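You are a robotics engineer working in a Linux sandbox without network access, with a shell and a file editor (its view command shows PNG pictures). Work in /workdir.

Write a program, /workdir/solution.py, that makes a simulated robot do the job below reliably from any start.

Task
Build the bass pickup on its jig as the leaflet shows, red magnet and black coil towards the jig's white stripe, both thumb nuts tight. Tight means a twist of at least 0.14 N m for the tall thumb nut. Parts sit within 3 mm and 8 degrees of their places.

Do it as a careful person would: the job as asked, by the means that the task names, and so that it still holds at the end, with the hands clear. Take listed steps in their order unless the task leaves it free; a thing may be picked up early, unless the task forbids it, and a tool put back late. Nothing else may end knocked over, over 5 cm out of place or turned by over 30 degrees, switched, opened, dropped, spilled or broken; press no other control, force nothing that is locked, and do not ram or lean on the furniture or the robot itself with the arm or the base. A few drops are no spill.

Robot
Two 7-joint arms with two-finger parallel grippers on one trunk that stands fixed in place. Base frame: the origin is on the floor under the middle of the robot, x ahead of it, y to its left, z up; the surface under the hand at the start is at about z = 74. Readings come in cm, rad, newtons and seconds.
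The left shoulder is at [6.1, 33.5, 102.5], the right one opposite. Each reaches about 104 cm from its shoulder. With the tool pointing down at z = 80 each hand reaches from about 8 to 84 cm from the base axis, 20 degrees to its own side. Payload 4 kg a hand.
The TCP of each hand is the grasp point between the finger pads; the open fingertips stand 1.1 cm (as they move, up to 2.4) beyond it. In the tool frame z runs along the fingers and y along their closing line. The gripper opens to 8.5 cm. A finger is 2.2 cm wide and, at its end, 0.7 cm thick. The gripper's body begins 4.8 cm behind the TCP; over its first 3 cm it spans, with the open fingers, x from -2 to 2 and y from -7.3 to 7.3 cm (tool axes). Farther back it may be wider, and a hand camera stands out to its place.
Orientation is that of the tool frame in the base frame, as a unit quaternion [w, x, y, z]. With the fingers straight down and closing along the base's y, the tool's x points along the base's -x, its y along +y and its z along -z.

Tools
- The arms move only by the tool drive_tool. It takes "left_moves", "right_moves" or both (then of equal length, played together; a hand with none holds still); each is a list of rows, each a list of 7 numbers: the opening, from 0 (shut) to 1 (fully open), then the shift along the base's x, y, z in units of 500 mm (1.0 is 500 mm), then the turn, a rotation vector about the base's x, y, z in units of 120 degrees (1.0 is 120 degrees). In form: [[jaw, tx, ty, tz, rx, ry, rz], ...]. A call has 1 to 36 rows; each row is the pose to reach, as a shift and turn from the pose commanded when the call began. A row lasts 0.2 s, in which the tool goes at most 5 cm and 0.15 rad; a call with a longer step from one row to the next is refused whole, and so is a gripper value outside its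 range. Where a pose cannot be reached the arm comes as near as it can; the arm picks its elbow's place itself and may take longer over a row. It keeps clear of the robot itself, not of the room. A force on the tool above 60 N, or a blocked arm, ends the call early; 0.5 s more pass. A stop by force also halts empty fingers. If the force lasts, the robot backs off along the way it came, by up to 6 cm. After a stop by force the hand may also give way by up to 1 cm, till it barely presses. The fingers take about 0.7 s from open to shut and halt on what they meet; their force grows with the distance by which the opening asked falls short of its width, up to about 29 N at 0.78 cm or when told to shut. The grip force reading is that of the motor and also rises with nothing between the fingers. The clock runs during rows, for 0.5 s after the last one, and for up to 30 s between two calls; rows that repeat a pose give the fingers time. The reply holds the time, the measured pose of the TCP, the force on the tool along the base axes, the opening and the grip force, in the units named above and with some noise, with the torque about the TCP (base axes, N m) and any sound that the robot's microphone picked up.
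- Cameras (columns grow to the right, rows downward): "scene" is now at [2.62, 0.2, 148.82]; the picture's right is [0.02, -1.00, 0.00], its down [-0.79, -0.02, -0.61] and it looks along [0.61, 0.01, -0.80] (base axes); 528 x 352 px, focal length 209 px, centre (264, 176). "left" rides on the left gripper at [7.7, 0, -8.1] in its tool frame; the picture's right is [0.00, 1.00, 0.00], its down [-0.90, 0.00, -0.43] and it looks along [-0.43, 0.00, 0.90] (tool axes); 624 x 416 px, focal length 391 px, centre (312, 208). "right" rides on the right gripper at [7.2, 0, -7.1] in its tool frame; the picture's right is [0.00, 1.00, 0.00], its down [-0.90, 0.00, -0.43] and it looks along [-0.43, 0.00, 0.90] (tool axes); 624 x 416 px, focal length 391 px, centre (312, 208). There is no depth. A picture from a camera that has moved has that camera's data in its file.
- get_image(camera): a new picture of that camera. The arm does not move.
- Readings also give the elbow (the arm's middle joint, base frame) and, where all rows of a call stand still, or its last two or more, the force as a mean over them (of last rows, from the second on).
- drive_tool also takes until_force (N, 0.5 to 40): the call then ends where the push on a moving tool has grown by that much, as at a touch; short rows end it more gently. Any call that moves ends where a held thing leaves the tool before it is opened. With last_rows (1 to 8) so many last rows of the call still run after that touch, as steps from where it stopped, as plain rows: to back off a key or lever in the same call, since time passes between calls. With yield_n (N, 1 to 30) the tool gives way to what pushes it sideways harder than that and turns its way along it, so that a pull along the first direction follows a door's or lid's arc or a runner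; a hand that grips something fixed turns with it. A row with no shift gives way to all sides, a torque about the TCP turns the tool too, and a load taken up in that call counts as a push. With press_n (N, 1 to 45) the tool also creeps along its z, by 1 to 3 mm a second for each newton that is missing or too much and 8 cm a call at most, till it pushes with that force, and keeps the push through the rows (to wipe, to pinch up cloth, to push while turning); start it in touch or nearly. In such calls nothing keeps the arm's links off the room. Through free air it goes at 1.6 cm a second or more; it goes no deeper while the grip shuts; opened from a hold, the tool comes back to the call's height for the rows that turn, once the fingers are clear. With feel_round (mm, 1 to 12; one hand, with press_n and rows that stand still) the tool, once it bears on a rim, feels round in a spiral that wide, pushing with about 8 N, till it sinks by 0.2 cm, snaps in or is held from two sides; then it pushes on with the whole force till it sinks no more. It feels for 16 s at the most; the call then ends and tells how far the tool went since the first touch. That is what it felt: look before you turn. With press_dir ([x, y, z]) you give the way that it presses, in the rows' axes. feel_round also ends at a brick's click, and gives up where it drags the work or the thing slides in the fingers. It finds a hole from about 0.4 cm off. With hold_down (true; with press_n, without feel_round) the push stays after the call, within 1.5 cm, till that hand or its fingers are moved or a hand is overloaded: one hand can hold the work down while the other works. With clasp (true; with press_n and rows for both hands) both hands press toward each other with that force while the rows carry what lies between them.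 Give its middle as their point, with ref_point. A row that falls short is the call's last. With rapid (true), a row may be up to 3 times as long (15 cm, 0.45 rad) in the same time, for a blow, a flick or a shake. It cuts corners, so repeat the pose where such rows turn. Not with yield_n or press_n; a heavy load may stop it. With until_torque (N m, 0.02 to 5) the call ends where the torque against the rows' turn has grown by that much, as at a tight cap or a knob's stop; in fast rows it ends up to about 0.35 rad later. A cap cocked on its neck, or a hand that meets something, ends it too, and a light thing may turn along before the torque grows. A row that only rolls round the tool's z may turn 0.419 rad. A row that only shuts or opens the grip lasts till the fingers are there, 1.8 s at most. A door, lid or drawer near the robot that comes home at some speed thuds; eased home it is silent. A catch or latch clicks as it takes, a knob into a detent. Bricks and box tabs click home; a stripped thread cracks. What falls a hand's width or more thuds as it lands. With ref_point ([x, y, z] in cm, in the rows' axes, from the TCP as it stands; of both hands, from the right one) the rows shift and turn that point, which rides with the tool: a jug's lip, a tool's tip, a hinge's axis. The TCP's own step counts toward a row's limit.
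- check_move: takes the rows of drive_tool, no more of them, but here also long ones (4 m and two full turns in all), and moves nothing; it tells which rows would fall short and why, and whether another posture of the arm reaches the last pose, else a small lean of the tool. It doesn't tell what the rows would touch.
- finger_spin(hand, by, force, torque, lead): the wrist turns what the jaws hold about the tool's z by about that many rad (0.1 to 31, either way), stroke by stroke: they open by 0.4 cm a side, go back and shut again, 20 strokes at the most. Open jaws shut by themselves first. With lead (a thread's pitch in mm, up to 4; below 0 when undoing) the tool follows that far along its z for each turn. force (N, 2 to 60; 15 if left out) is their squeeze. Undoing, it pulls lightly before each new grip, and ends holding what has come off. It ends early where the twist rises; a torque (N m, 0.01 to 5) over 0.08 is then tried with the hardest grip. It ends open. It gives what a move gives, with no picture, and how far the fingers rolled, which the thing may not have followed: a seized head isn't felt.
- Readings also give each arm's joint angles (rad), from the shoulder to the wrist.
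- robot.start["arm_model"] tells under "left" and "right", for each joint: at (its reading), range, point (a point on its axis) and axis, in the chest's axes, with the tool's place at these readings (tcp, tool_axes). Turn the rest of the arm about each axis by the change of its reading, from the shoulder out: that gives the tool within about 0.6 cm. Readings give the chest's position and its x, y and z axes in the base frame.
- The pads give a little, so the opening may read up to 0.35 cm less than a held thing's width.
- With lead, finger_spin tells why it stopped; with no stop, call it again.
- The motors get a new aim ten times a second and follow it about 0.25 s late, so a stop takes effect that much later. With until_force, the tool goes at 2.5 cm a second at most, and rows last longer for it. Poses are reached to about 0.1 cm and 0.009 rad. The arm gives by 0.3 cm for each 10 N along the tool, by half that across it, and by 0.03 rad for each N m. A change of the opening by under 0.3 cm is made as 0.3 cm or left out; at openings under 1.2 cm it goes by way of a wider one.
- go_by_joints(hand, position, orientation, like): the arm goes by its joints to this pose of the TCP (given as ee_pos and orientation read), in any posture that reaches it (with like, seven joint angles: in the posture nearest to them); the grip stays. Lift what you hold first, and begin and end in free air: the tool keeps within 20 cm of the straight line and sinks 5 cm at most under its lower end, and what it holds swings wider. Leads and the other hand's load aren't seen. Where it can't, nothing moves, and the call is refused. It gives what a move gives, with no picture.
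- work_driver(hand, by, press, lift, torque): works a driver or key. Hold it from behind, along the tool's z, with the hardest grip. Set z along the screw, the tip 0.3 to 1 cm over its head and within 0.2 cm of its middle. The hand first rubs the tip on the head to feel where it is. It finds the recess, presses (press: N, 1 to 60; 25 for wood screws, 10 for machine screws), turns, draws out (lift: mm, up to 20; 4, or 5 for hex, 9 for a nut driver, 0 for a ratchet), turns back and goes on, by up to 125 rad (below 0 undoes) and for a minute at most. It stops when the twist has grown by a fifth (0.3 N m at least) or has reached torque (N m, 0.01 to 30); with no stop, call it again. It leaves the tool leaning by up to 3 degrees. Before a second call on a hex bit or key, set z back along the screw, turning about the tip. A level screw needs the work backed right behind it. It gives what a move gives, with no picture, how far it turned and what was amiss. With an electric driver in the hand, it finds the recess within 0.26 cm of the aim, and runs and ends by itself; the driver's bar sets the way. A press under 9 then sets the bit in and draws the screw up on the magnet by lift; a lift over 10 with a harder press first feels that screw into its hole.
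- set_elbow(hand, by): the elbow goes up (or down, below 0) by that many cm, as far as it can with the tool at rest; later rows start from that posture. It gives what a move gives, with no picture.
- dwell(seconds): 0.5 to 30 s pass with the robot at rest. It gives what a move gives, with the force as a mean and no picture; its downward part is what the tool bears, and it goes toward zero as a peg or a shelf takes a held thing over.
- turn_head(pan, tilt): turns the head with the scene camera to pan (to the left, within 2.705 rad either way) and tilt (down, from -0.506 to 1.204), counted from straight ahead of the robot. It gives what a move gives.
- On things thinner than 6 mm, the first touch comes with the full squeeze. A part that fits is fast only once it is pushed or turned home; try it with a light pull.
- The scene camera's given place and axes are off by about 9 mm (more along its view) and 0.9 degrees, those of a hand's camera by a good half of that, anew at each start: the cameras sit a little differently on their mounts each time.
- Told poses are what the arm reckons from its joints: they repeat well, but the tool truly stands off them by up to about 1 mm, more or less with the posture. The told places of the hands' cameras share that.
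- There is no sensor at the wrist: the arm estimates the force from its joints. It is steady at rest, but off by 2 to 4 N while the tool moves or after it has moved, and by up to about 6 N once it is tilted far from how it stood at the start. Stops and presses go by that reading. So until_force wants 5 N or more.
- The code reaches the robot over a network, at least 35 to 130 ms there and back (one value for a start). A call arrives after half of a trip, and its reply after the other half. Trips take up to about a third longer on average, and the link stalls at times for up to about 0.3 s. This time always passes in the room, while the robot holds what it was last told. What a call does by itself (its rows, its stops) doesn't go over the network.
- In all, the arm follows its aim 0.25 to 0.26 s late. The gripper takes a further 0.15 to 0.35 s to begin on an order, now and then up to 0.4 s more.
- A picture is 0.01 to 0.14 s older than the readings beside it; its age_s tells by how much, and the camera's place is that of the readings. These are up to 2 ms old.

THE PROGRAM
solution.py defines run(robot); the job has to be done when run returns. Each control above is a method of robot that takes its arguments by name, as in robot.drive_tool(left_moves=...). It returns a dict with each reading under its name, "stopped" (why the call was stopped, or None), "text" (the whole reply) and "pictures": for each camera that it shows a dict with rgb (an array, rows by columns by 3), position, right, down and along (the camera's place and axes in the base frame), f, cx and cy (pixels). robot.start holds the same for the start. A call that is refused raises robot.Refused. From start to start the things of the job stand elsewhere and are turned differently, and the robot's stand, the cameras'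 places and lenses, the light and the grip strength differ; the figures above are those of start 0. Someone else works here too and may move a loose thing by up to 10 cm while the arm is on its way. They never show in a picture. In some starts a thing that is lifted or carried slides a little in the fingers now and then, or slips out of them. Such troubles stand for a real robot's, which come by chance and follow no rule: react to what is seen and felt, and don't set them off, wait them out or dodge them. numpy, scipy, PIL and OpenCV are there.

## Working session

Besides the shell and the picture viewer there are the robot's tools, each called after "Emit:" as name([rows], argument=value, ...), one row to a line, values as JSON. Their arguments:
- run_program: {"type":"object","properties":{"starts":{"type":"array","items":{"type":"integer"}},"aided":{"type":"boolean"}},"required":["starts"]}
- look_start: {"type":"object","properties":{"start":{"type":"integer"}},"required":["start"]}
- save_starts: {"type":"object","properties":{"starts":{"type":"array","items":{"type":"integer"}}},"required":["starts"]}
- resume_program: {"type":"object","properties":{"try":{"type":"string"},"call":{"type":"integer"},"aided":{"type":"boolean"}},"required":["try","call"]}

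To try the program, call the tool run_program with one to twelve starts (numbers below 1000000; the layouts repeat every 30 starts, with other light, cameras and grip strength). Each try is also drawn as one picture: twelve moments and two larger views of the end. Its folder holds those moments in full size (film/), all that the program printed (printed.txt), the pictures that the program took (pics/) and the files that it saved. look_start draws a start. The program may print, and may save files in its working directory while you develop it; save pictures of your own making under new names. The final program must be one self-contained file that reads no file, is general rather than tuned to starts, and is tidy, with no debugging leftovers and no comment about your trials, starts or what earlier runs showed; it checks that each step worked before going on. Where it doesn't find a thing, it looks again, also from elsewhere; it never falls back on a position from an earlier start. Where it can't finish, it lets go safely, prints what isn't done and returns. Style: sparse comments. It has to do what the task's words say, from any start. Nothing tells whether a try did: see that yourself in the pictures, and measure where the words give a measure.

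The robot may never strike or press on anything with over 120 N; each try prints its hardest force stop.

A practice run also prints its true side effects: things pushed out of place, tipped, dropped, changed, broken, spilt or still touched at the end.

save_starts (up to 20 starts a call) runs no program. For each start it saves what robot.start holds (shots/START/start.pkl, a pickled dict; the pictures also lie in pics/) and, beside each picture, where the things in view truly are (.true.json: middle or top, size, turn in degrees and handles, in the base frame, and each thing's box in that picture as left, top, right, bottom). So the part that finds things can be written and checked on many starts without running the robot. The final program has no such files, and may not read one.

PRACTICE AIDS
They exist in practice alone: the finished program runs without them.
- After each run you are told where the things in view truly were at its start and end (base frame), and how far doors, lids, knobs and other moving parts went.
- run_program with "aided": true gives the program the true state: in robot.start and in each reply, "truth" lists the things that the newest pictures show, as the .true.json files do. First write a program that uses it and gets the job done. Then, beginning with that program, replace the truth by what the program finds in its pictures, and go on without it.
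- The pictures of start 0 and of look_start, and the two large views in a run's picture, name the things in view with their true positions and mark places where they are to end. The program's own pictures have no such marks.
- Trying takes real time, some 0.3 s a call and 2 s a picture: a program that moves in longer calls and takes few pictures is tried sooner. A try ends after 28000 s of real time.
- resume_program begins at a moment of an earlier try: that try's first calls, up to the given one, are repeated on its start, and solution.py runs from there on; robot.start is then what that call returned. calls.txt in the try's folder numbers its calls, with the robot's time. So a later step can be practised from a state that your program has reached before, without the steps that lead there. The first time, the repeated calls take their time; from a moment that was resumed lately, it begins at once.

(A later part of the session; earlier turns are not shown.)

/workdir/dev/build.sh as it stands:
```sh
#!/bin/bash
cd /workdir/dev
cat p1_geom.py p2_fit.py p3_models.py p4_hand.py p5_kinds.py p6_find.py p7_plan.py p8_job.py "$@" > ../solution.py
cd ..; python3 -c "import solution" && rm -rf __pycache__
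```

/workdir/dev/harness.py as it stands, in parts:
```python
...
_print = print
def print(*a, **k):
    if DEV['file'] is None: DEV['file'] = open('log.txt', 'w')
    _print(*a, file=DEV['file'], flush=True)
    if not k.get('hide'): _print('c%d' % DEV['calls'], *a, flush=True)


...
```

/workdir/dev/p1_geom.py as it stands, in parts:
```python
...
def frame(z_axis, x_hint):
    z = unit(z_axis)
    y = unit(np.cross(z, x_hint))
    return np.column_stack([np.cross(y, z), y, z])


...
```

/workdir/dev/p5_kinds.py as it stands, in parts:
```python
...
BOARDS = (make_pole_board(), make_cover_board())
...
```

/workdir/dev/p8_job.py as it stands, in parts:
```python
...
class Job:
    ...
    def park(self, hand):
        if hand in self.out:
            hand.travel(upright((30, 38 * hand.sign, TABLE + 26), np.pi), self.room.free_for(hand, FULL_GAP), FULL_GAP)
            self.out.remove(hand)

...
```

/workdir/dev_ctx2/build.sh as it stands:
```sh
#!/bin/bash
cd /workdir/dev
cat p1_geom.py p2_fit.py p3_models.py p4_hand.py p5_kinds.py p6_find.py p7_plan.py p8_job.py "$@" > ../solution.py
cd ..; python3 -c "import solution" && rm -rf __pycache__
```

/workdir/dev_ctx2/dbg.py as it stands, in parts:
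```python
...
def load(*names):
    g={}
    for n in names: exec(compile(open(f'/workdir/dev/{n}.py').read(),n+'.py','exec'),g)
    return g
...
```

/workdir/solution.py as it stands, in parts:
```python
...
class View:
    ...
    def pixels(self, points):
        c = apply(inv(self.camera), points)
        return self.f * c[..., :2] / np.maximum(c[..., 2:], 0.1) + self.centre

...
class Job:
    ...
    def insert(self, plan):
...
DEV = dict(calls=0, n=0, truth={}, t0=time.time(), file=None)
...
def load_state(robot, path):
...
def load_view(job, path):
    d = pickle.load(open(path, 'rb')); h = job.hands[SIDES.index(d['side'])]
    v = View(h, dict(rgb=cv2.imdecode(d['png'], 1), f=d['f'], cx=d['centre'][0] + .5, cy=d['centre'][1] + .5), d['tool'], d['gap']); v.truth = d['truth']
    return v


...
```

```bash
cd /workdir; cat dev/mo.py; python3 dev/mo.py 021_start2 3 0.5 90 91 92 93 96 97; cut -c1-260 runs/021_start5/log.txt | grep -v " base 0\| error " | awk '{n=substr($1,2)+0; if (n<=275|| $1 !~ /^c[0-9]/) print}' | head -130
```

```text
import sys
from PIL import Image
# usage: mo.py run cols scale [crop x0,y0,x1,y1] files...
run,cols,scale=sys.argv[1],int(sys.argv[2]),float(sys.argv[3]); names=sys.argv[4:]; crop=None
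if ',' in names[0]: crop=tuple(map(int,names[0].split(','))); names=names[1:]
import glob
run=glob.glob('/workdir/runs/%s*'%run)[0]
ims=[]
for n in names:
    im=Image.open(run+'/o%03d.jpg'%int(n)) if n.isdigit() else Image.open(glob.glob(run+'/'+n)[0]).convert('RGB')
    if im.size[0]==624: im=im.resize((1248,832),Image.BICUBIC)
    ims.append(im.crop(crop) if crop else im)
W,H=ims[0].size; rows=-(-len(ims)//cols)
m=Image.new('RGB',(W*cols,H*rows))
for i,im in enumerate(ims): m.paste(im.resize((W,H)),((i%cols)*W,(i//cols)*H))
m.resize((int(W*cols*scale),int(H*rows*scale)),Image.LANCZOS).save('/tmp/m.png')
c36 via clearing right False 1.15 None [-4.99 -17.68 2.56|0.112 0.438 0.516] 
c54 board [54.76 16.95] -88.11 [0.55 0.68] 
c54 board [ 57.56 -30.14] -93.19 [0.22 0.69] 
c54 candidate base plate 0 0.75 0.46 [46.33 23.68 74.73] 
c54 candidate cover 0 0.75 0.46 [42.48  1.76 73.98] 
c54 candidate black coil 0 0.72 0.46 [ 71.57 -22.91  74.02] 
c54 candidate cream coil 0 0.72 0.46 [66.71 -9.63 74.01] 
c54 furniture [85.62 42.62] 12.25 16.75 90.00 
c54 furniture [56.75 36.38] 8.25 7.50 90.00 
c54 furniture [85.14 -8.49] 44.66 17.89 89.25 
c54 candidate red magnet 0 0.67 0.46 [44.12 14.99 74.75] 
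c54 candidate blue magnet 1 0.79 0.46 [71.02 16.98 73.9 ] 
c54 candidate thumb nut 1 0.62 0.36 [36.18 -6.53 73.94] 
c54 candidate thumb nut 1 0.58 0.36 [ 80.13 -34.19  73.91] 
c54 candidate pole piece 0 0.70 0.46 [44.51 -6.43 73.92] 
c54 candidate pole piece 0 0.69 0.46 [62.61  3.98 73.94] 
c54 candidate pole piece 0 0.69 0.46 [ 61.14 -27.03  74.72] 
c54 candidate pole piece 0 0.69 0.46 [ 61.14 -27.03  74.72] 
c54 candidate pole piece 0 0.67 0.46 [62.15  1.25 73.95] 
c54 candidate pole piece 0 0.65 0.46 [68.21 -0.42 73.96] 
c54 candidate pole piece 0 0.63 0.46 [ 58.52 -30.77  74.72] 
c54 candidate pole piece 0 0.61 0.46 [ 29.73 -20.5   73.94] 
c54 surveyed [56.5  -5.97 75.12] 
c54 PLAN base plate [46.33 23.68 74.73] seat right 0.16 0.00 4.48 0.00 
c58 inspect base plate [0.80] 0.79 [-0.10 0.07 -0.01|-0.000 0.003 0.005]  T[[[46.30 23.70 76.40] 141.00 0]] <o001=c56> <o002=c58>
c59 descended [-0.03 0.01 -0.03|0.003 0.004 0.001] False 4.52 
c60 gripped 2.68 2.68 23.70 [-0.60 -0.90 1.20] 
c62 slip None 0.40 [56.53 -1.58 81.78] 
the base plate slipped out of the fingers; looking again
c69 gone pole piece 0.07 [62.58  1.6  73.92] 
c69 sits base plate 0.18 1.69 [-0.21  0.28 -0.34] 0.11 0.01 
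c69 candidate base plate 0 0.74 0.46 [59.72 -1.14 75.8 ] 
c69 candidate pole piece 0 0.60 0.46 [ 49.5 -13.4  73.9] 
c69 looked again [56.56 -6.01 74.92] [0 0 0 0 0 0 0 0]  <o003=c65> <o004=c67> <o005=c69>
c69 PLAN base plate [59.72 -1.14 75.8 ] seat right 0.07 0.00 4.48 0.00 
c73 inspect base plate [0.87] 0.85 [-0.02 0.00 0.04|0.003 -0.000 -0.002]  T[[[60.20 -1.50 77.40] -164.00 18]] <o006=c71> <o007=c73>
c74 descended [0.02 -0.03 -0.06|0.000 -0.001 0.000] False 4.52 
c75 gripped 2.68 2.68 23.90 [-0.20 -0.90 0.50] 
c78 load 0.79 0.40 [-0.15 0.01 0.61|0.001 -0.148 -0.002] 
c80 load 0.64 0.45 [-0.16 -0.01 0.38|-0.001 -0.101 -0.000] 
c82 load 0.68 0.53 [-0.21 0.02 0.36|0.002 -0.089 0.005] 
c84 load 0.69 0.57 [-0.19 -0.00 0.29|0.001 -0.069 -0.001] 
c86 descent False 0.03 0.00 [-0.07  0.11 -0.    0.   -0.  ] [-0.90 -1.20 1.80] 
c92 sits base plate 0.83 1.78 [ 0.1  -0.03  0.01] 0.00 0.00 
c92 check True  T[[[56.70 -6.10 76.80] -90.00 0]] <o012=c90> <o013=c92>
c92 PLAN red magnet [44.12 14.99 74.75] seat right 0.10 0.00 2.88 0.00 
c96 inspect red magnet [0.03 0.03] 0.04 [-0.78 -0.78 -0.03|0.000 -0.000 0.068]  T[] <o014=c94> <o015=c96>
the red magnet is not where it was seen; looking again
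c103 sits red magnet 0.41 0.20 [-0.12  0.08 -0.41] 0.02 0.00 
c107 sits red magnet 0.30 1.26 [ 0.11 -0.1  -0.58] 0.02 0.02 
c107 check False  T[] <o016=c105> <o017=c107>
c109 pressed red magnet -0.57 False [-0.30 -1.20 0.50] 
c110 candidate red magnet 0 0.67 0.46 [49.56 12.49 74.7 ] 
c110 looked again [44.12 14.99 74.92] [0 0 0 0 0 0 0 0]  <o018=c99> <o019=c101> <o020=c103>
c110 PLAN red magnet [49.56 12.49 74.7 ] seat right 0.10 0.00 2.88 0.00 
c114 inspect red magnet [0.72 0.54] 0.70 [-0.00 -0.01 -0.00|0.000 0.000 0.001]  T[[[49.60 12.50 75.30] -79.00 0]] <o021=c112> <o022=c114>
c115 descended [0.01 0.00 0.08|-0.001 0.003 0.002] False 2.92 
c116 gripped 1.12 1.08 23.60 [-0.30 -0.60 1.00] 
c119 load 0.69 0.62 [-0.03 0.01 0.05|0.001 0.003 0.004] 
c121 load 0.63 0.63 [-0.00 -0.00 -0.00|-0.000 -0.000 0.000] 
c122 descent False -0.02 0.00 [-0.   -0.01 -0.   -0.    0.  ] [-0.80 -1.30 2.30] 
c128 sits red magnet 0.74 1.79 [ 0.15 -0.02  0.04] 0.01 0.00 
c128 check True  T[[[55.50 -6.00 75.90] -90.00 0]] <o025=c126> <o026=c128>
c128 PLAN blue magnet [71.02 16.98 73.9 ] aside left 3.90 10.00 2.80 0.00 
c133 inspect blue magnet [0.06 0.06] 0.08 [0.21 0.53 0.02|-0.000 -0.000 -0.015]  T[[[73.00 17.00 74.50] 90.00 0]] <o027=c131> <o028=c133>
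the blue magnet is not where it was seen; looking again
c140 sits blue magnet 0.00 0.00 [0. 0. 0.] 0.00 0.00 
c140 candidate blue magnet 0 0.70 0.46 [73.   16.9  73.92] 
c140 looked again [71.02 16.98 74.92] [0 0 0 0 0 0 0 0]  <o029=c136> <o030=c138> <o031=c140>
c140 PLAN blue magnet [73.   16.9  73.92] seat left 1.29 10.00 2.88 0.11 
c144 inspect blue magnet [0.67 0.58] 0.74 [0.03 -0.00 0.01|0.000 -0.001 0.001]  T[[[73.00 17.00 74.50] 90.00 0]] <o032=c142> <o033=c144>
c145 descended [0.01 0.04 0.42|0.002 -0.002 0.005] False 2.92 
c147 gripped 0.00 1.08 19.00 [-0.80 1.10 3.10] 
the fingers missed the blue magnet; looking again
c151 via clearing left False False None [-1.64 -0.43 0.10|-0.010 -0.617 -2.650] 
c157 looked again [73.   16.9  74.92] [0 0 0 0 0 0 0 0]  <o034=c151> <o035=c155> <o036=c157>
c157 PLAN blue magnet [72.88 16.87 73.86] seat left 1.85 10.00 2.88 0.11 
c161 inspect blue magnet [0.66 0.65] 0.68 [0.11 0.01 0.07|-0.000 -0.104 -0.004]  T[[[73.00 17.00 74.50] 91.00 0]] <o037=c159> <o038=c161>
c162 descended [0.08 0.04 0.43|0.003 0.001 0.001] True 2.96 
the fingers met something over the blue magnet; looking again
c165 via clearing left False False None [-1.65 -0.40 0.11|-0.022 -0.623 -2.641] 
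c171 looked again [72.88 16.87 74.92] [0 0 0 0 0 0 0 0]  <o039=c165> <o040=c169> <o041=c171>
c171 PLAN blue magnet [72.88 16.88 73.88] seat left 1.84 10.00 2.88 0.11 
c175 inspect blue magnet [0.65 0.65] 0.54 [0.15 0.02 0.03|0.001 -0.157 0.001]  T[[[73.00 17.00 74.50] 91.00 0]] <o042=c173> <o043=c175>
c175 PLAN blue magnet [73.03 16.89 73.91] aside left 3.34 10.00 2.80 0.00 
c179 inspect blue magnet [0.66 0.63] 0.73 [-0.02 -0.02 0.01|-0.002 0.058 0.001]  T[[[73.00 17.00 74.50] 91.00 0]] <o044=c177> <o045=c179>
c179 PLAN blue magnet [73.01 16.87 73.92] seat left 1.30 10.00 2.88 0.11 
c183 inspect blue magnet [0.61 0.63] 0.50 [0.06 0.10 0.06|0.015 -0.120 0.002]  T[[[73.00 17.00 74.50] 91.00 0]] <o046=c181> <o047=c183>
c183 PLAN blue magnet [73.07 16.98 73.99] aside left 3.34 0.00 2.80 0.00 
c187 inspect blue magnet [0.68 0.66] 0.76 [-0.07 -0.07 -0.07|-0.015 0.119 -0.001]  T[[[73.00 17.00 74.50] 91.00 0]] <o048=c185> <o049=c187>
c187 PLAN blue magnet [73.   16.91 73.91] seat left 1.22 10.00 2.88 0.11 
c191 inspect blue magnet [0.64 0.65] 0.54 [0.09 0.03 0.06|0.014 -0.118 0.001]  T[[[73.00 17.00 74.50] 91.00 0]] <o050=c189> <o051=c191>
c191 PLAN blue magnet [73.08 16.93 73.97] aside left 3.34 0.00 2.80 0.00 
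c195 inspect blue magnet [0.67 0.66] 0.77 [-0.10 -0.04 -0.03|-0.014 0.118 -0.001]  T[[[73.00 17.00 74.50] 91.00 0]] <o052=c193> <o053=c195>
c195 PLAN blue magnet [72.98 16.89 73.94] seat left 1.25 10.00 2.88 0.11 
c199 inspect blue magnet [0.64 0.65] 0.54 [0.11 0.05 0.05|0.012 -0.118 0.001]  T[[[73.00 17.00 74.50] 91.00 0]] <o054=c197> <o055=c199>
c199 PLAN blue magnet [73.1  16.94 73.99] aside left 3.34 0.00 2.80 0.00 
c203 inspect blue magnet [0.64 0.68] 0.58 [0.02 0.05 0.04|0.003 -0.048 -0.001]  T[[[73.00 17.00 74.50] 91.00 0]] <o056=c201> <o057=c203>
c204 descended [0.05 0.07 0.73|-0.003 0.003 -0.005] True 2.88 
the fingers met something over the blue magnet; looking again
c207 via clearing left False False None [-1.62 -0.50 0.05|-0.007 -0.620 -2.642] 
c213 looked again [73.1  16.94 74.92] [0 0 0 0 0 0 0 0]  <o058=c207> <o059=c211> <o060=c213>
c213 PLAN blue magnet [72.98 16.91 73.95] aside left 3.83 10.00 2.80 0.00 
c217 inspect blue magnet [0.66 0.65] 0.73 [0.02 -0.04 -0.04|-0.008 -0.049 -0.003]  T[[[73.00 17.00 74.50] 91.00 0]] <o061=c215> <o062=c217>
c217 PLAN blue magnet [73.   16.88 73.91] seat left 1.31 10.00 2.88 0.11 
c221 inspect blue magnet [0.63 0.63] 0.69 [0.01 0.01 0.01|0.000 -0.000 0.004]  T[[[73.00 17.00 74.50] 91.00 0]] <o063=c219> <o064=c221>
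c222 descended [0.03 0.00 0.44|0.002 0.007 -0.001] False 2.96 
c224 gripped 1.00 1.08 24.30 [-0.30 -0.70 1.10] 
c225 via clearing left True False None [-15.43 -23.57 1.20|-0.004 -0.003 3.139] 
c227 slip stopped in row 17 (left hand): the held thing left the tool; the commanded pose is now the measured one 0.00 [51.98  5.44 92.97] 
the blue magnet slipped out of the fingers; looking again
c234 gone cover 0.12 [42.49  0.88 73.91] 
c234 sits base plate 0.67 2.12 [ 0.12 -0.22  0.07] 0.01 0.00 
c238 sits base plate 0.77 1.90 [ 0.12 -0.2   0.04] 0.01 0.00 
c238 check True  T[[[56.70 -6.10 76.80] -90.00 0]] <o065=c236> <o066=c238>
c238 sits red magnet 0.65 2.50 [ 0.12 -0.18  0.08] 0.03 0.00 
c238 sits blue magnet 0.26 1.55 [ 0.12 -0.07 -0.66] 0.03 0.01 
c238 candidate cover 0 0.72 0.46 [41.71  0.47 73.95] 
c238 candidate blue magnet 0 0.69 0.46 [48.27  2.27 74.12] 
c238 looked again [51.69  5.57 74.92] [0 0 0 0 0 0 0 0]  <o067=c230> <o068=c232> <o069=c234>
c238 PLAN blue magnet [48.27  2.27 74.12] seat right 3.40 -10.00 1.68 0.11 
c243 inspect blue magnet [0.71 0.69] 0.71 [-0.01 0.16 -0.12|0.010 -0.010 0.010]  T[[[48.30 2.40 74.70] -61.00 177]] <o070=c241> <o071=c243>
c244 descended [-0.04 -0.01 -0.00|-0.006 0.003 -0.003] False 1.72 
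c245 gripped 1.12 1.08 24.30 [-0.80 1.70 0.50] 
c248 load 0.74 0.70 [0.07 0.02 -0.17|0.001 0.043 0.001] 
c250 load 0.87 0.70 [-0.01 -0.00 0.02|0.000 -0.007 -0.001] 
c252 load 0.74 0.70 [0.00 -0.01 -0.01|-0.000 0.003 0.001] 
c253 descent False 0.27 0.11 [-0.06 -0.02 -0.01 -0.   -0.  ] [-1.50 0.10 3.40] 
c259 sits blue magnet 0.81 1.38 [ 0.13 -0.01 -0.05] 0.01 0.01 
c259 check True  T[[[57.80 -6.00 75.90] -89.00 180]] <o075=c257> <o076=c259>
```

View /tmp/m.png

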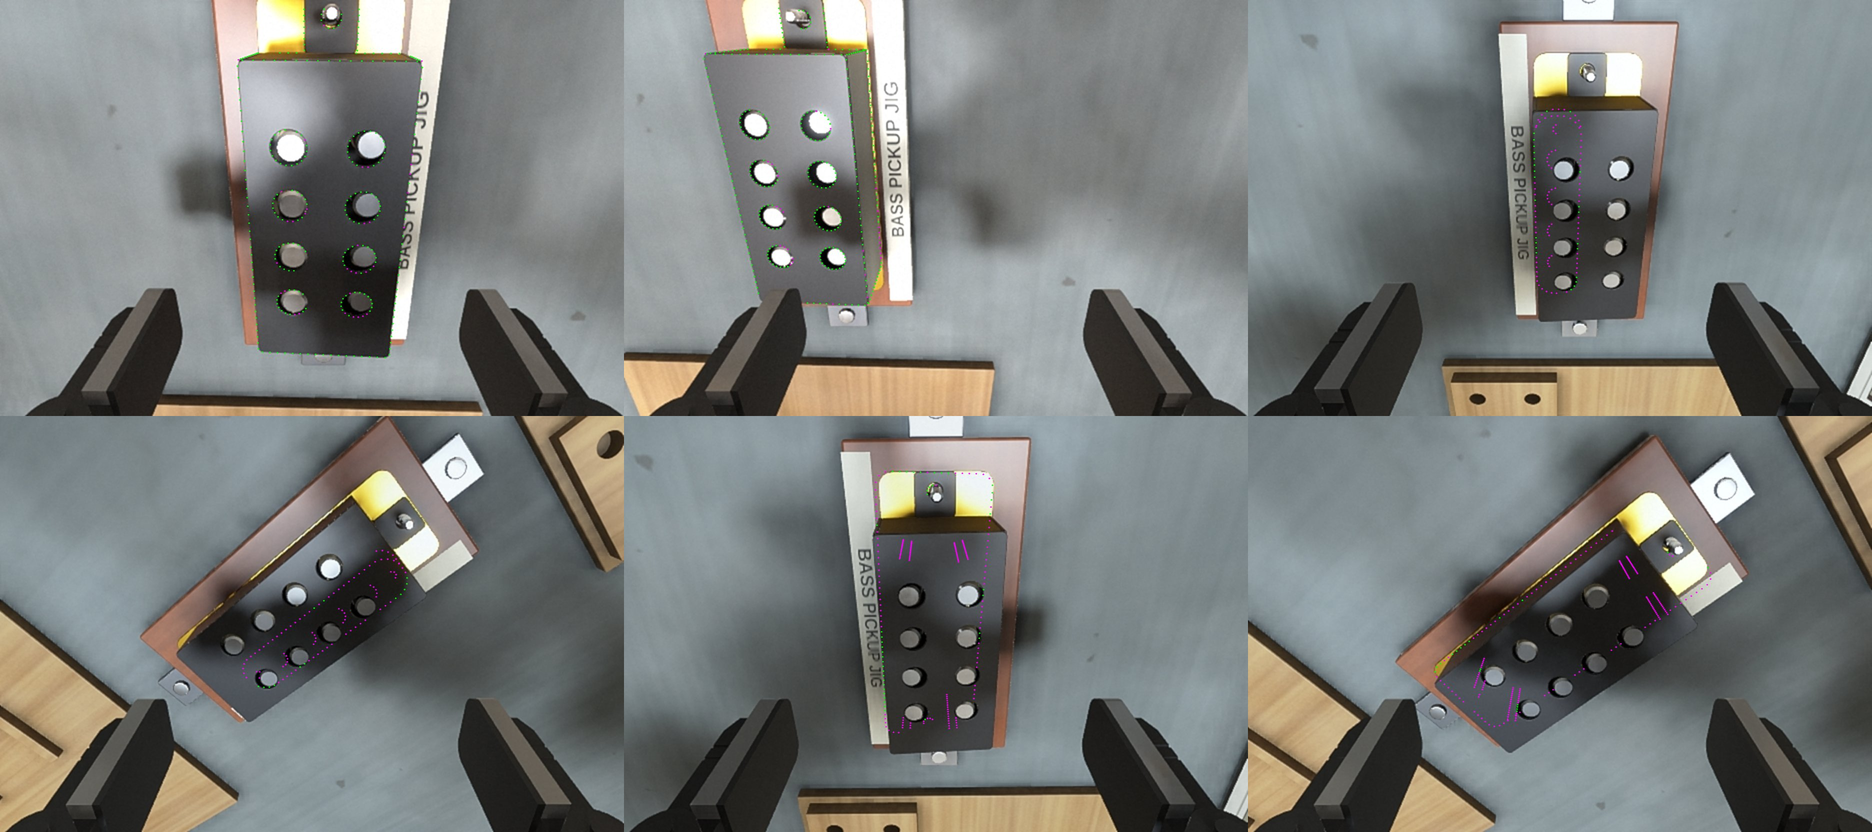

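```bash
cd /workdir; python3 dev/mo.py 021_start5 3 0.5 27 28 29 32 33 34; cut -c1-200 runs/021_start7/log.txt | head -24; ls runs/021_start5/film; grep -n "" runs/021_start5/calls.txt | sed -n '128,147p' | cut -c1-200
```

```text
c36 via clearing right False 1.12 None [-5.02 -17.72 2.58|0.114 0.435 0.514] 
c54 board [64.35 19.79] -84.90 [0.45 0.58] 
c54 board [ 63.67 -27.5 ] -89.91 [0.29 0.78] 
c54 candidate base plate 0 0.71 0.46 [77.79 17.76 74.59] 
c54 candidate cover 0 0.74 0.46 [52.41 13.82 74.8 ] 
c54 candidate black coil 0 0.79 0.46 [48.5  -5.86 74.05] 
c54 candidate cream coil 0 0.82 0.46 [ 36.45 -29.87  73.94] 
c54 furniture [88.12 42.88] 12.75 11.75 90.00 
c54 furniture [61.5  36.38] 8.25 7.50 90.00 
c54 furniture [88.25 -5.74] 12.77 44.97 0.56 
c54 candidate red magnet 0 0.73 0.46 [76.04 -8.32 74.01] 
c54 candidate blue magnet 0 0.74 0.46 [45.14  6.75 74.03] 
c54 candidate thumb nut 1 0.62 0.36 [ 73.12 -35.9   74.53] 
c54 candidate thumb nut 1 0.55 0.36 [ 67.31 -12.37  74.05] 
c54 candidate pole piece 0 0.72 0.46 [55.15 -0.88 73.98] 
c54 candidate pole piece 0 0.71 0.46 [72.98  1.83 74.  ] 
c54 candidate pole piece 0 0.70 0.46 [69.28 -7.17 73.99] 
c54 candidate pole piece 0 0.69 0.46 [ 58.17 -43.51  73.97] 
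c54 candidate pole piece 0 0.67 0.46 [ 78.46 -29.01  73.99] 
c54 candidate pole piece 0 0.67 0.46 [ 47.19 -19.2   73.98] 
c54 candidate pole piece 0 0.66 0.46 [ 66.3  -34.11  74.77] 
c54 candidate pole piece 0 0.63 0.46 [ 60.9  -34.01  74.76] 
c54 surveyed [61.62 -5.97 75.19] 
there is no way to take the base plate; looking again
00_0s.png
01_25s.png
02_76s.png
03_130s.png
04_167s.png
05_216s.png
06_314s.png
07_400s.png
08_500s.png
09_650s.png
10_913s.png
11_1078s.png
128:128 270.3 s get_image
129:129 281.6 s drive_tool
130:130 285.2 s drive_tool
131:131 285.3 s get_image
132:132 287.0 s drive_tool
133:133 287.1 s get_image
134:134 289.3 s drive_tool
135:135 291.2 s drive_tool
136:136 291.2 s get_image
137:137 298.1 s drive_tool
138:138 298.2 s get_image
139:139 301.2 s drive_tool
140:140 301.3 s get_image
141:141 308.0 s drive_tool
142:142 308.1 s get_image
143:143 309.7 s drive_tool
144:144 309.8 s get_image
145:145 313.0 s drive_tool
146:146 314.1 s drive_tool
147:147 315.3 s drive_tool
```

View /tmp/m.png

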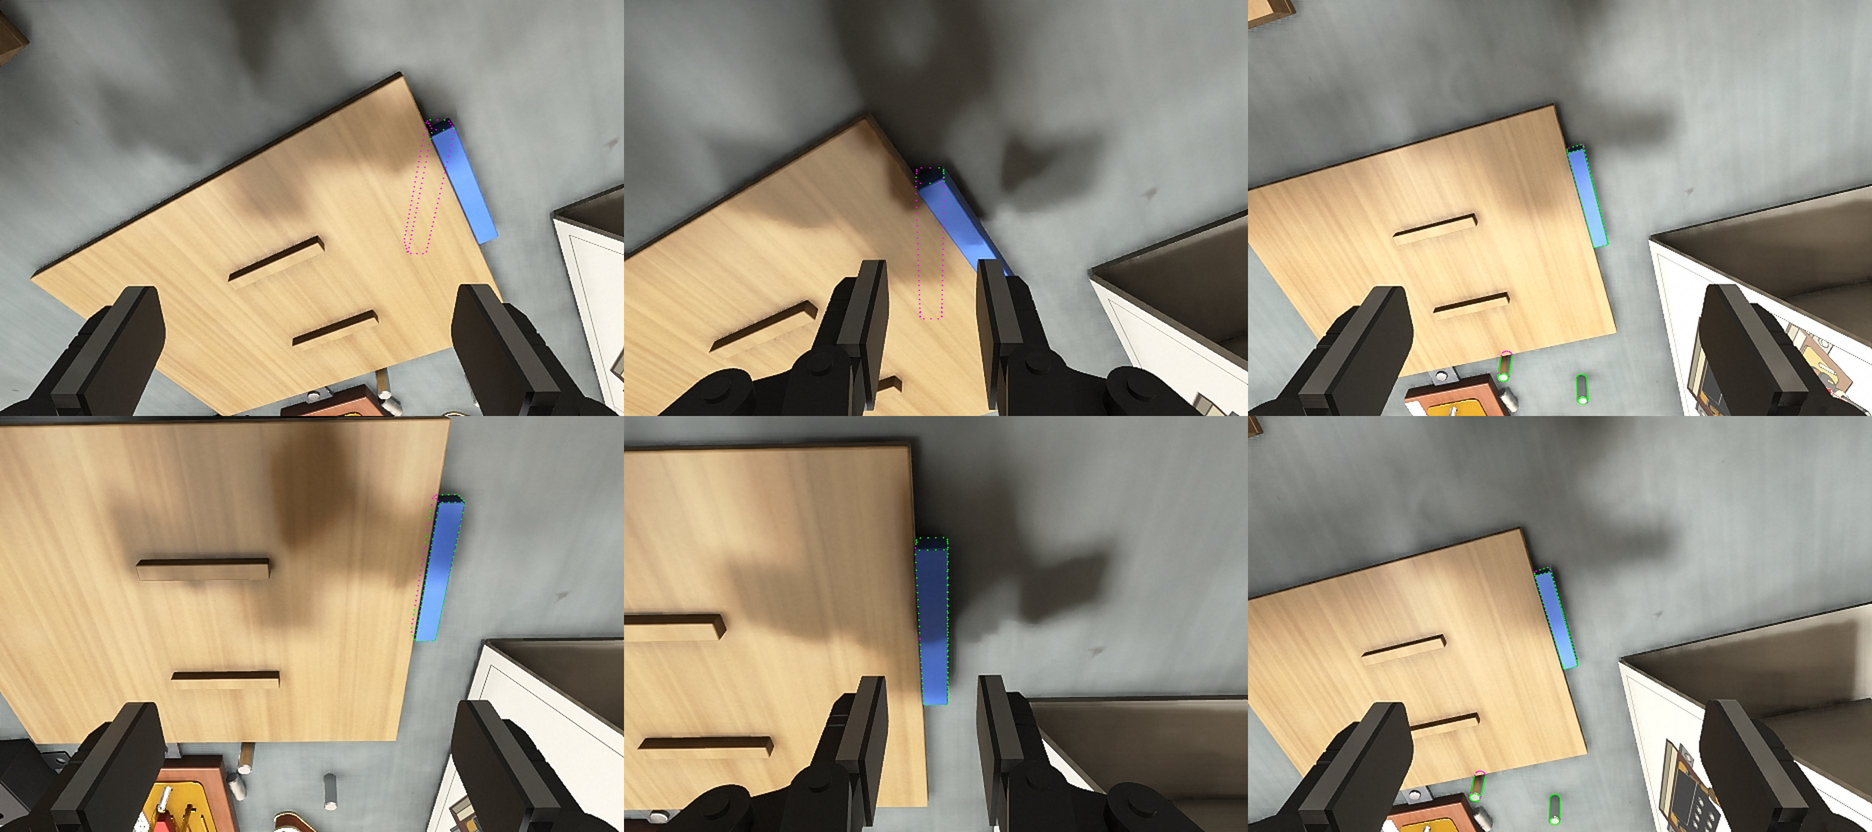

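```bash
cd /workdir
python3 - <<'E'
import json,glob,pickle
seen={}
for f in glob.glob('/workdir/shots/*/pics/*.true.json'):
    n=int(f.split('/')[3])
    for t in json.load(open(f))['things']:
        if any(k in t['name'] for k in ('leaflet','valve','amplif','jig','cage')): seen.setdefault(t['name'],{})[n]=t
for f in glob.glob('/workdir/runs/021_*/views/*.pkl'):
    n=int(f.split('/')[3].split('start')[1])
    for t in pickle.load(open(f,'rb'))['truth']:
        if any(k in t['name'] for k in ('leaflet','valve','amplif','jig','cage')): seen.setdefault(t['name'],{})[n]=t
for k,v in seen.items():
    print(k,len(v))
    for n in sorted(v)[:30 if 'leaflet' in k else 2]: print('   ',n,{a:b for a,b in v[n].items() if a not in('name','box')})
E
python3 dev/mo.py 021_start5 2 0.75 1 2 6 7
```

```text
burnt valve 6
    0 {'centre': [66.6, 35.5, 79.1], 'size': [3.2, 3.2, 8.5], 'yaw': -90.0, 'tilt': 0, 'foot_top_z': [74.8, 83.3]}
    2 {'centre': [66.6, 35.5, 79.1], 'size': [3.2, 3.2, 8.5], 'yaw': -90.0, 'tilt': 0, 'foot_top_z': [74.8, 83.3]}
valve holding block 4
    2 {'centre': [66.6, 35.5, 75.0], 'size': [6.0, 6.0, 2.1], 'yaw': -90.0, 'tilt': 0, 'foot_top_z': [74.0, 76.1]}
    3 {'centre': [61.6, 30.5, 75.0], 'size': [6.0, 6.0, 2.1], 'yaw': -90.0, 'tilt': 0, 'foot_top_z': [74.0, 76.1]}
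new valve 3
    3 {'centre': [60.4, 44.7, 83.6], 'size': [3.2, 3.2, 8.5], 'yaw': -90.0, 'tilt': 0, 'foot_top_z': [79.3, 87.9]}
    5 {'centre': [55.4, 49.7, 83.6], 'size': [3.2, 3.2, 8.5], 'yaw': -90.0, 'tilt': 0, 'foot_top_z': [79.3, 87.9]}
red cage nut 4
    2 {'centre': [65.4, 56.2, 91.0], 'size': [2.8, 2.8, 1.7], 'yaw': -90.0, 'tilt': 0, 'foot_top_z': [90.1, 91.8]}
    3 {'centre': [60.4, 51.2, 91.0], 'size': [2.8, 2.8, 1.7], 'yaw': -90.0, 'tilt': 0, 'foot_top_z': [90.1, 91.8]}
leaflet 4
    2 {'centre': [95.9, -3.9, 87.3], 'size': [42.0, 19.3, 26.5], 'yaw': -90.0, 'tilt': 0, 'foot_top_z': [74.0, 100.5]}
    3 {'centre': [91.0, -11.8, 87.3], 'size': [42.0, 19.3, 26.5], 'yaw': -88.0, 'tilt': 0, 'foot_top_z': [74.0, 100.5]}
    5 {'centre': [86.2, -8.2, 87.3], 'size': [42.0, 19.3, 26.5], 'yaw': -90.0, 'tilt': 0, 'foot_top_z': [74.0, 100.5]}
    7 {'centre': [92.0, -5.7, 87.3], 'size': [42.0, 19.3, 26.5], 'yaw': -89.0, 'tilt': 0, 'foot_top_z': [74.0, 100.5]}
valve cage 4
    2 {'centre': [65.4, 56.2, 84.7], 'size': [22.4, 5.4, 10.9], 'yaw': -90.0, 'tilt': 0, 'foot_top_z': [79.2, 90.1]}
    3 {'centre': [60.4, 51.2, 84.7], 'size': [22.4, 5.4, 10.9], 'yaw': -90.0, 'tilt': 0, 'foot_top_z': [79.2, 90.1]}
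valve amplifier tone knob 3
    3 {'centre': [55.3, 51.5, 77.2], 'handles': [[55.1, 51.5, 77.2]], 'moves': 'turns', 'axis': [1.0, 0.0, 0.0], 'pivot': [56.0, 51.5, 77.2], 'now': 0.0, 'shut_open': [0.0, 300.0]}
    5 {'centre': [50.3, 56.5, 77.2], 'handles': [[50.1, 56.5, 77.2]], 'moves': 'turns', 'axis': [1.0, 0.0, 0.0], 'pivot': [51.1, 56.5, 77.2], 'now': 0.0, 'shut_open': [0.0, 300.0]}
valve amplifier volume knob 2
    5 {'centre': [50.3, 62.2, 77.2], 'handles': [[50.1, 62.2, 77.2]], 'moves': 'turns', 'axis': [1.0, 0.0, 0.0], 'pivot': [51.1, 62.2, 77.2], 'now': 0.0, 'shut_open': [0.0, 300.0]}
    7 {'centre': [55.3, 62.2, 77.2], 'handles': [[55.1, 62.2, 77.2]], 'moves': 'turns', 'axis': [1.0, 0.0, 0.0], 'pivot': [56.1, 62.2, 77.2], 'now': 0.0, 'shut_open': [0.0, 300.0]}
valve amplifier 4
    2 {'centre': [69.8, 56.0, 82.7], 'size': [25.0, 17.5, 17.4], 'yaw': -90.0, 'tilt': 0, 'foot_top_z': [74.0, 91.3]}
    3 {'centre': [64.8, 51.0, 82.7], 'size': [25.0, 17.5, 17.4], 'yaw': -90.0, 'tilt': 0, 'foot_top_z': [74.0, 91.3]}
```

View /tmp/m.png

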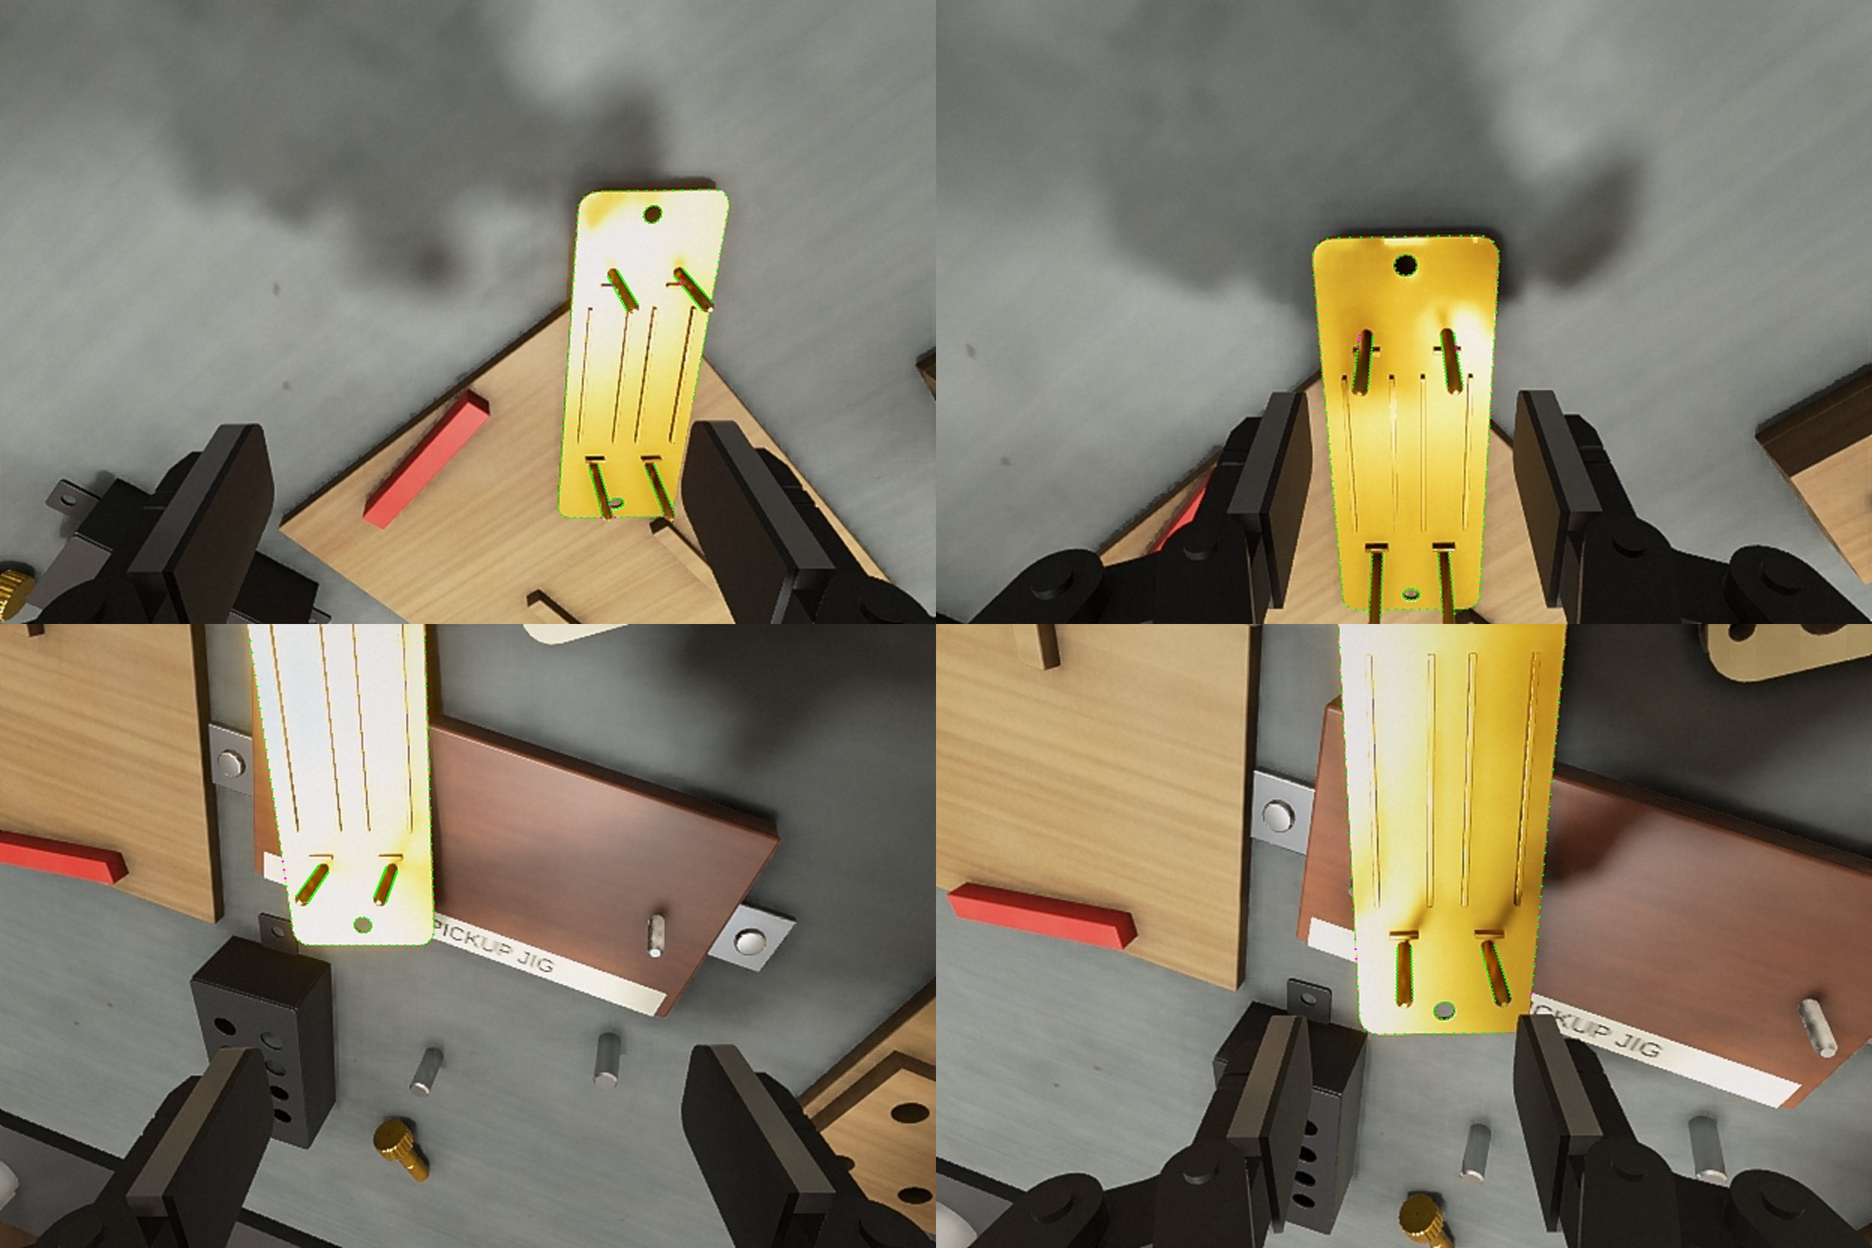

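```bash
cd /workdir; cat > /tmp/l.py <<'E'
import sys; sys.path.insert(0,'/workdir'); import os; os.chdir('/tmp')
from solution import *
DEV['mute']=True
import glob
job=load_state(None,sorted(glob.glob('/workdir/runs/021_start5/states/*'))[0])
ims=[]
for c in (133,136,142,151):
    v=load_view(job,'/workdir/runs/021_start5/views/%d.pkl'%c); im=v.rgb.copy()
    x0=86.2-9.65
    for y in (-8.2+21,):
        for d,col in ((6,(255,0,0)),(9.65,(0,255,0)),(14,(0,0,255)),(19.3,(255,0,255))):
            p=np.array([x0,y,74])+np.linspace(0,1,60)[:,None]*np.array([d,0,26.5])
            for u in v.pixels(p): cv2.circle(im,tuple(int(a) for a in np.clip(u,-1e4,1e4)),1,col,-1)
    ims.append(im)
cv2.imwrite('/tmp/m.png',np.vstack([np.hstack(ims[:2]),np.hstack(ims[2:])])[:,:,::-1])
E
timeout 100 python3 /tmp/l.py
```

```text
(no output)
```

View /tmp/m.png

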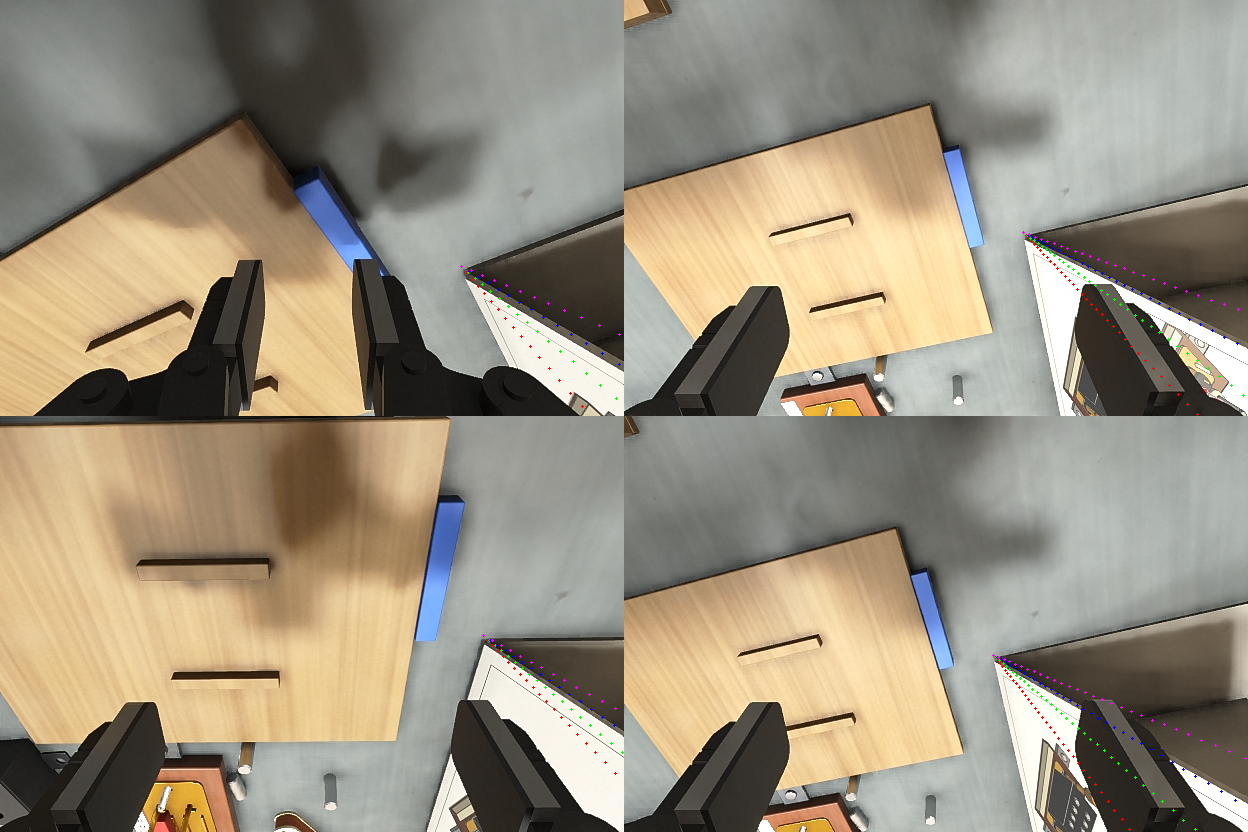

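```bash
cd /workdir; cat > dev/only_survey.py <<'E'


Job.fill_seats = lambda self: None
Job.tighten = lambda self, seat: None
Job.park = lambda self, hand, park=Job.park: None if self.seats else park(self, hand)
def print(*a, **k):
    if DEV['file'] is None: DEV['file'] = open('log.txt', 'w')
    _print(*a, file=DEV['file'], flush=True)
E
dev/build.sh harness.py only_survey.py
```

```text
(no output)
```

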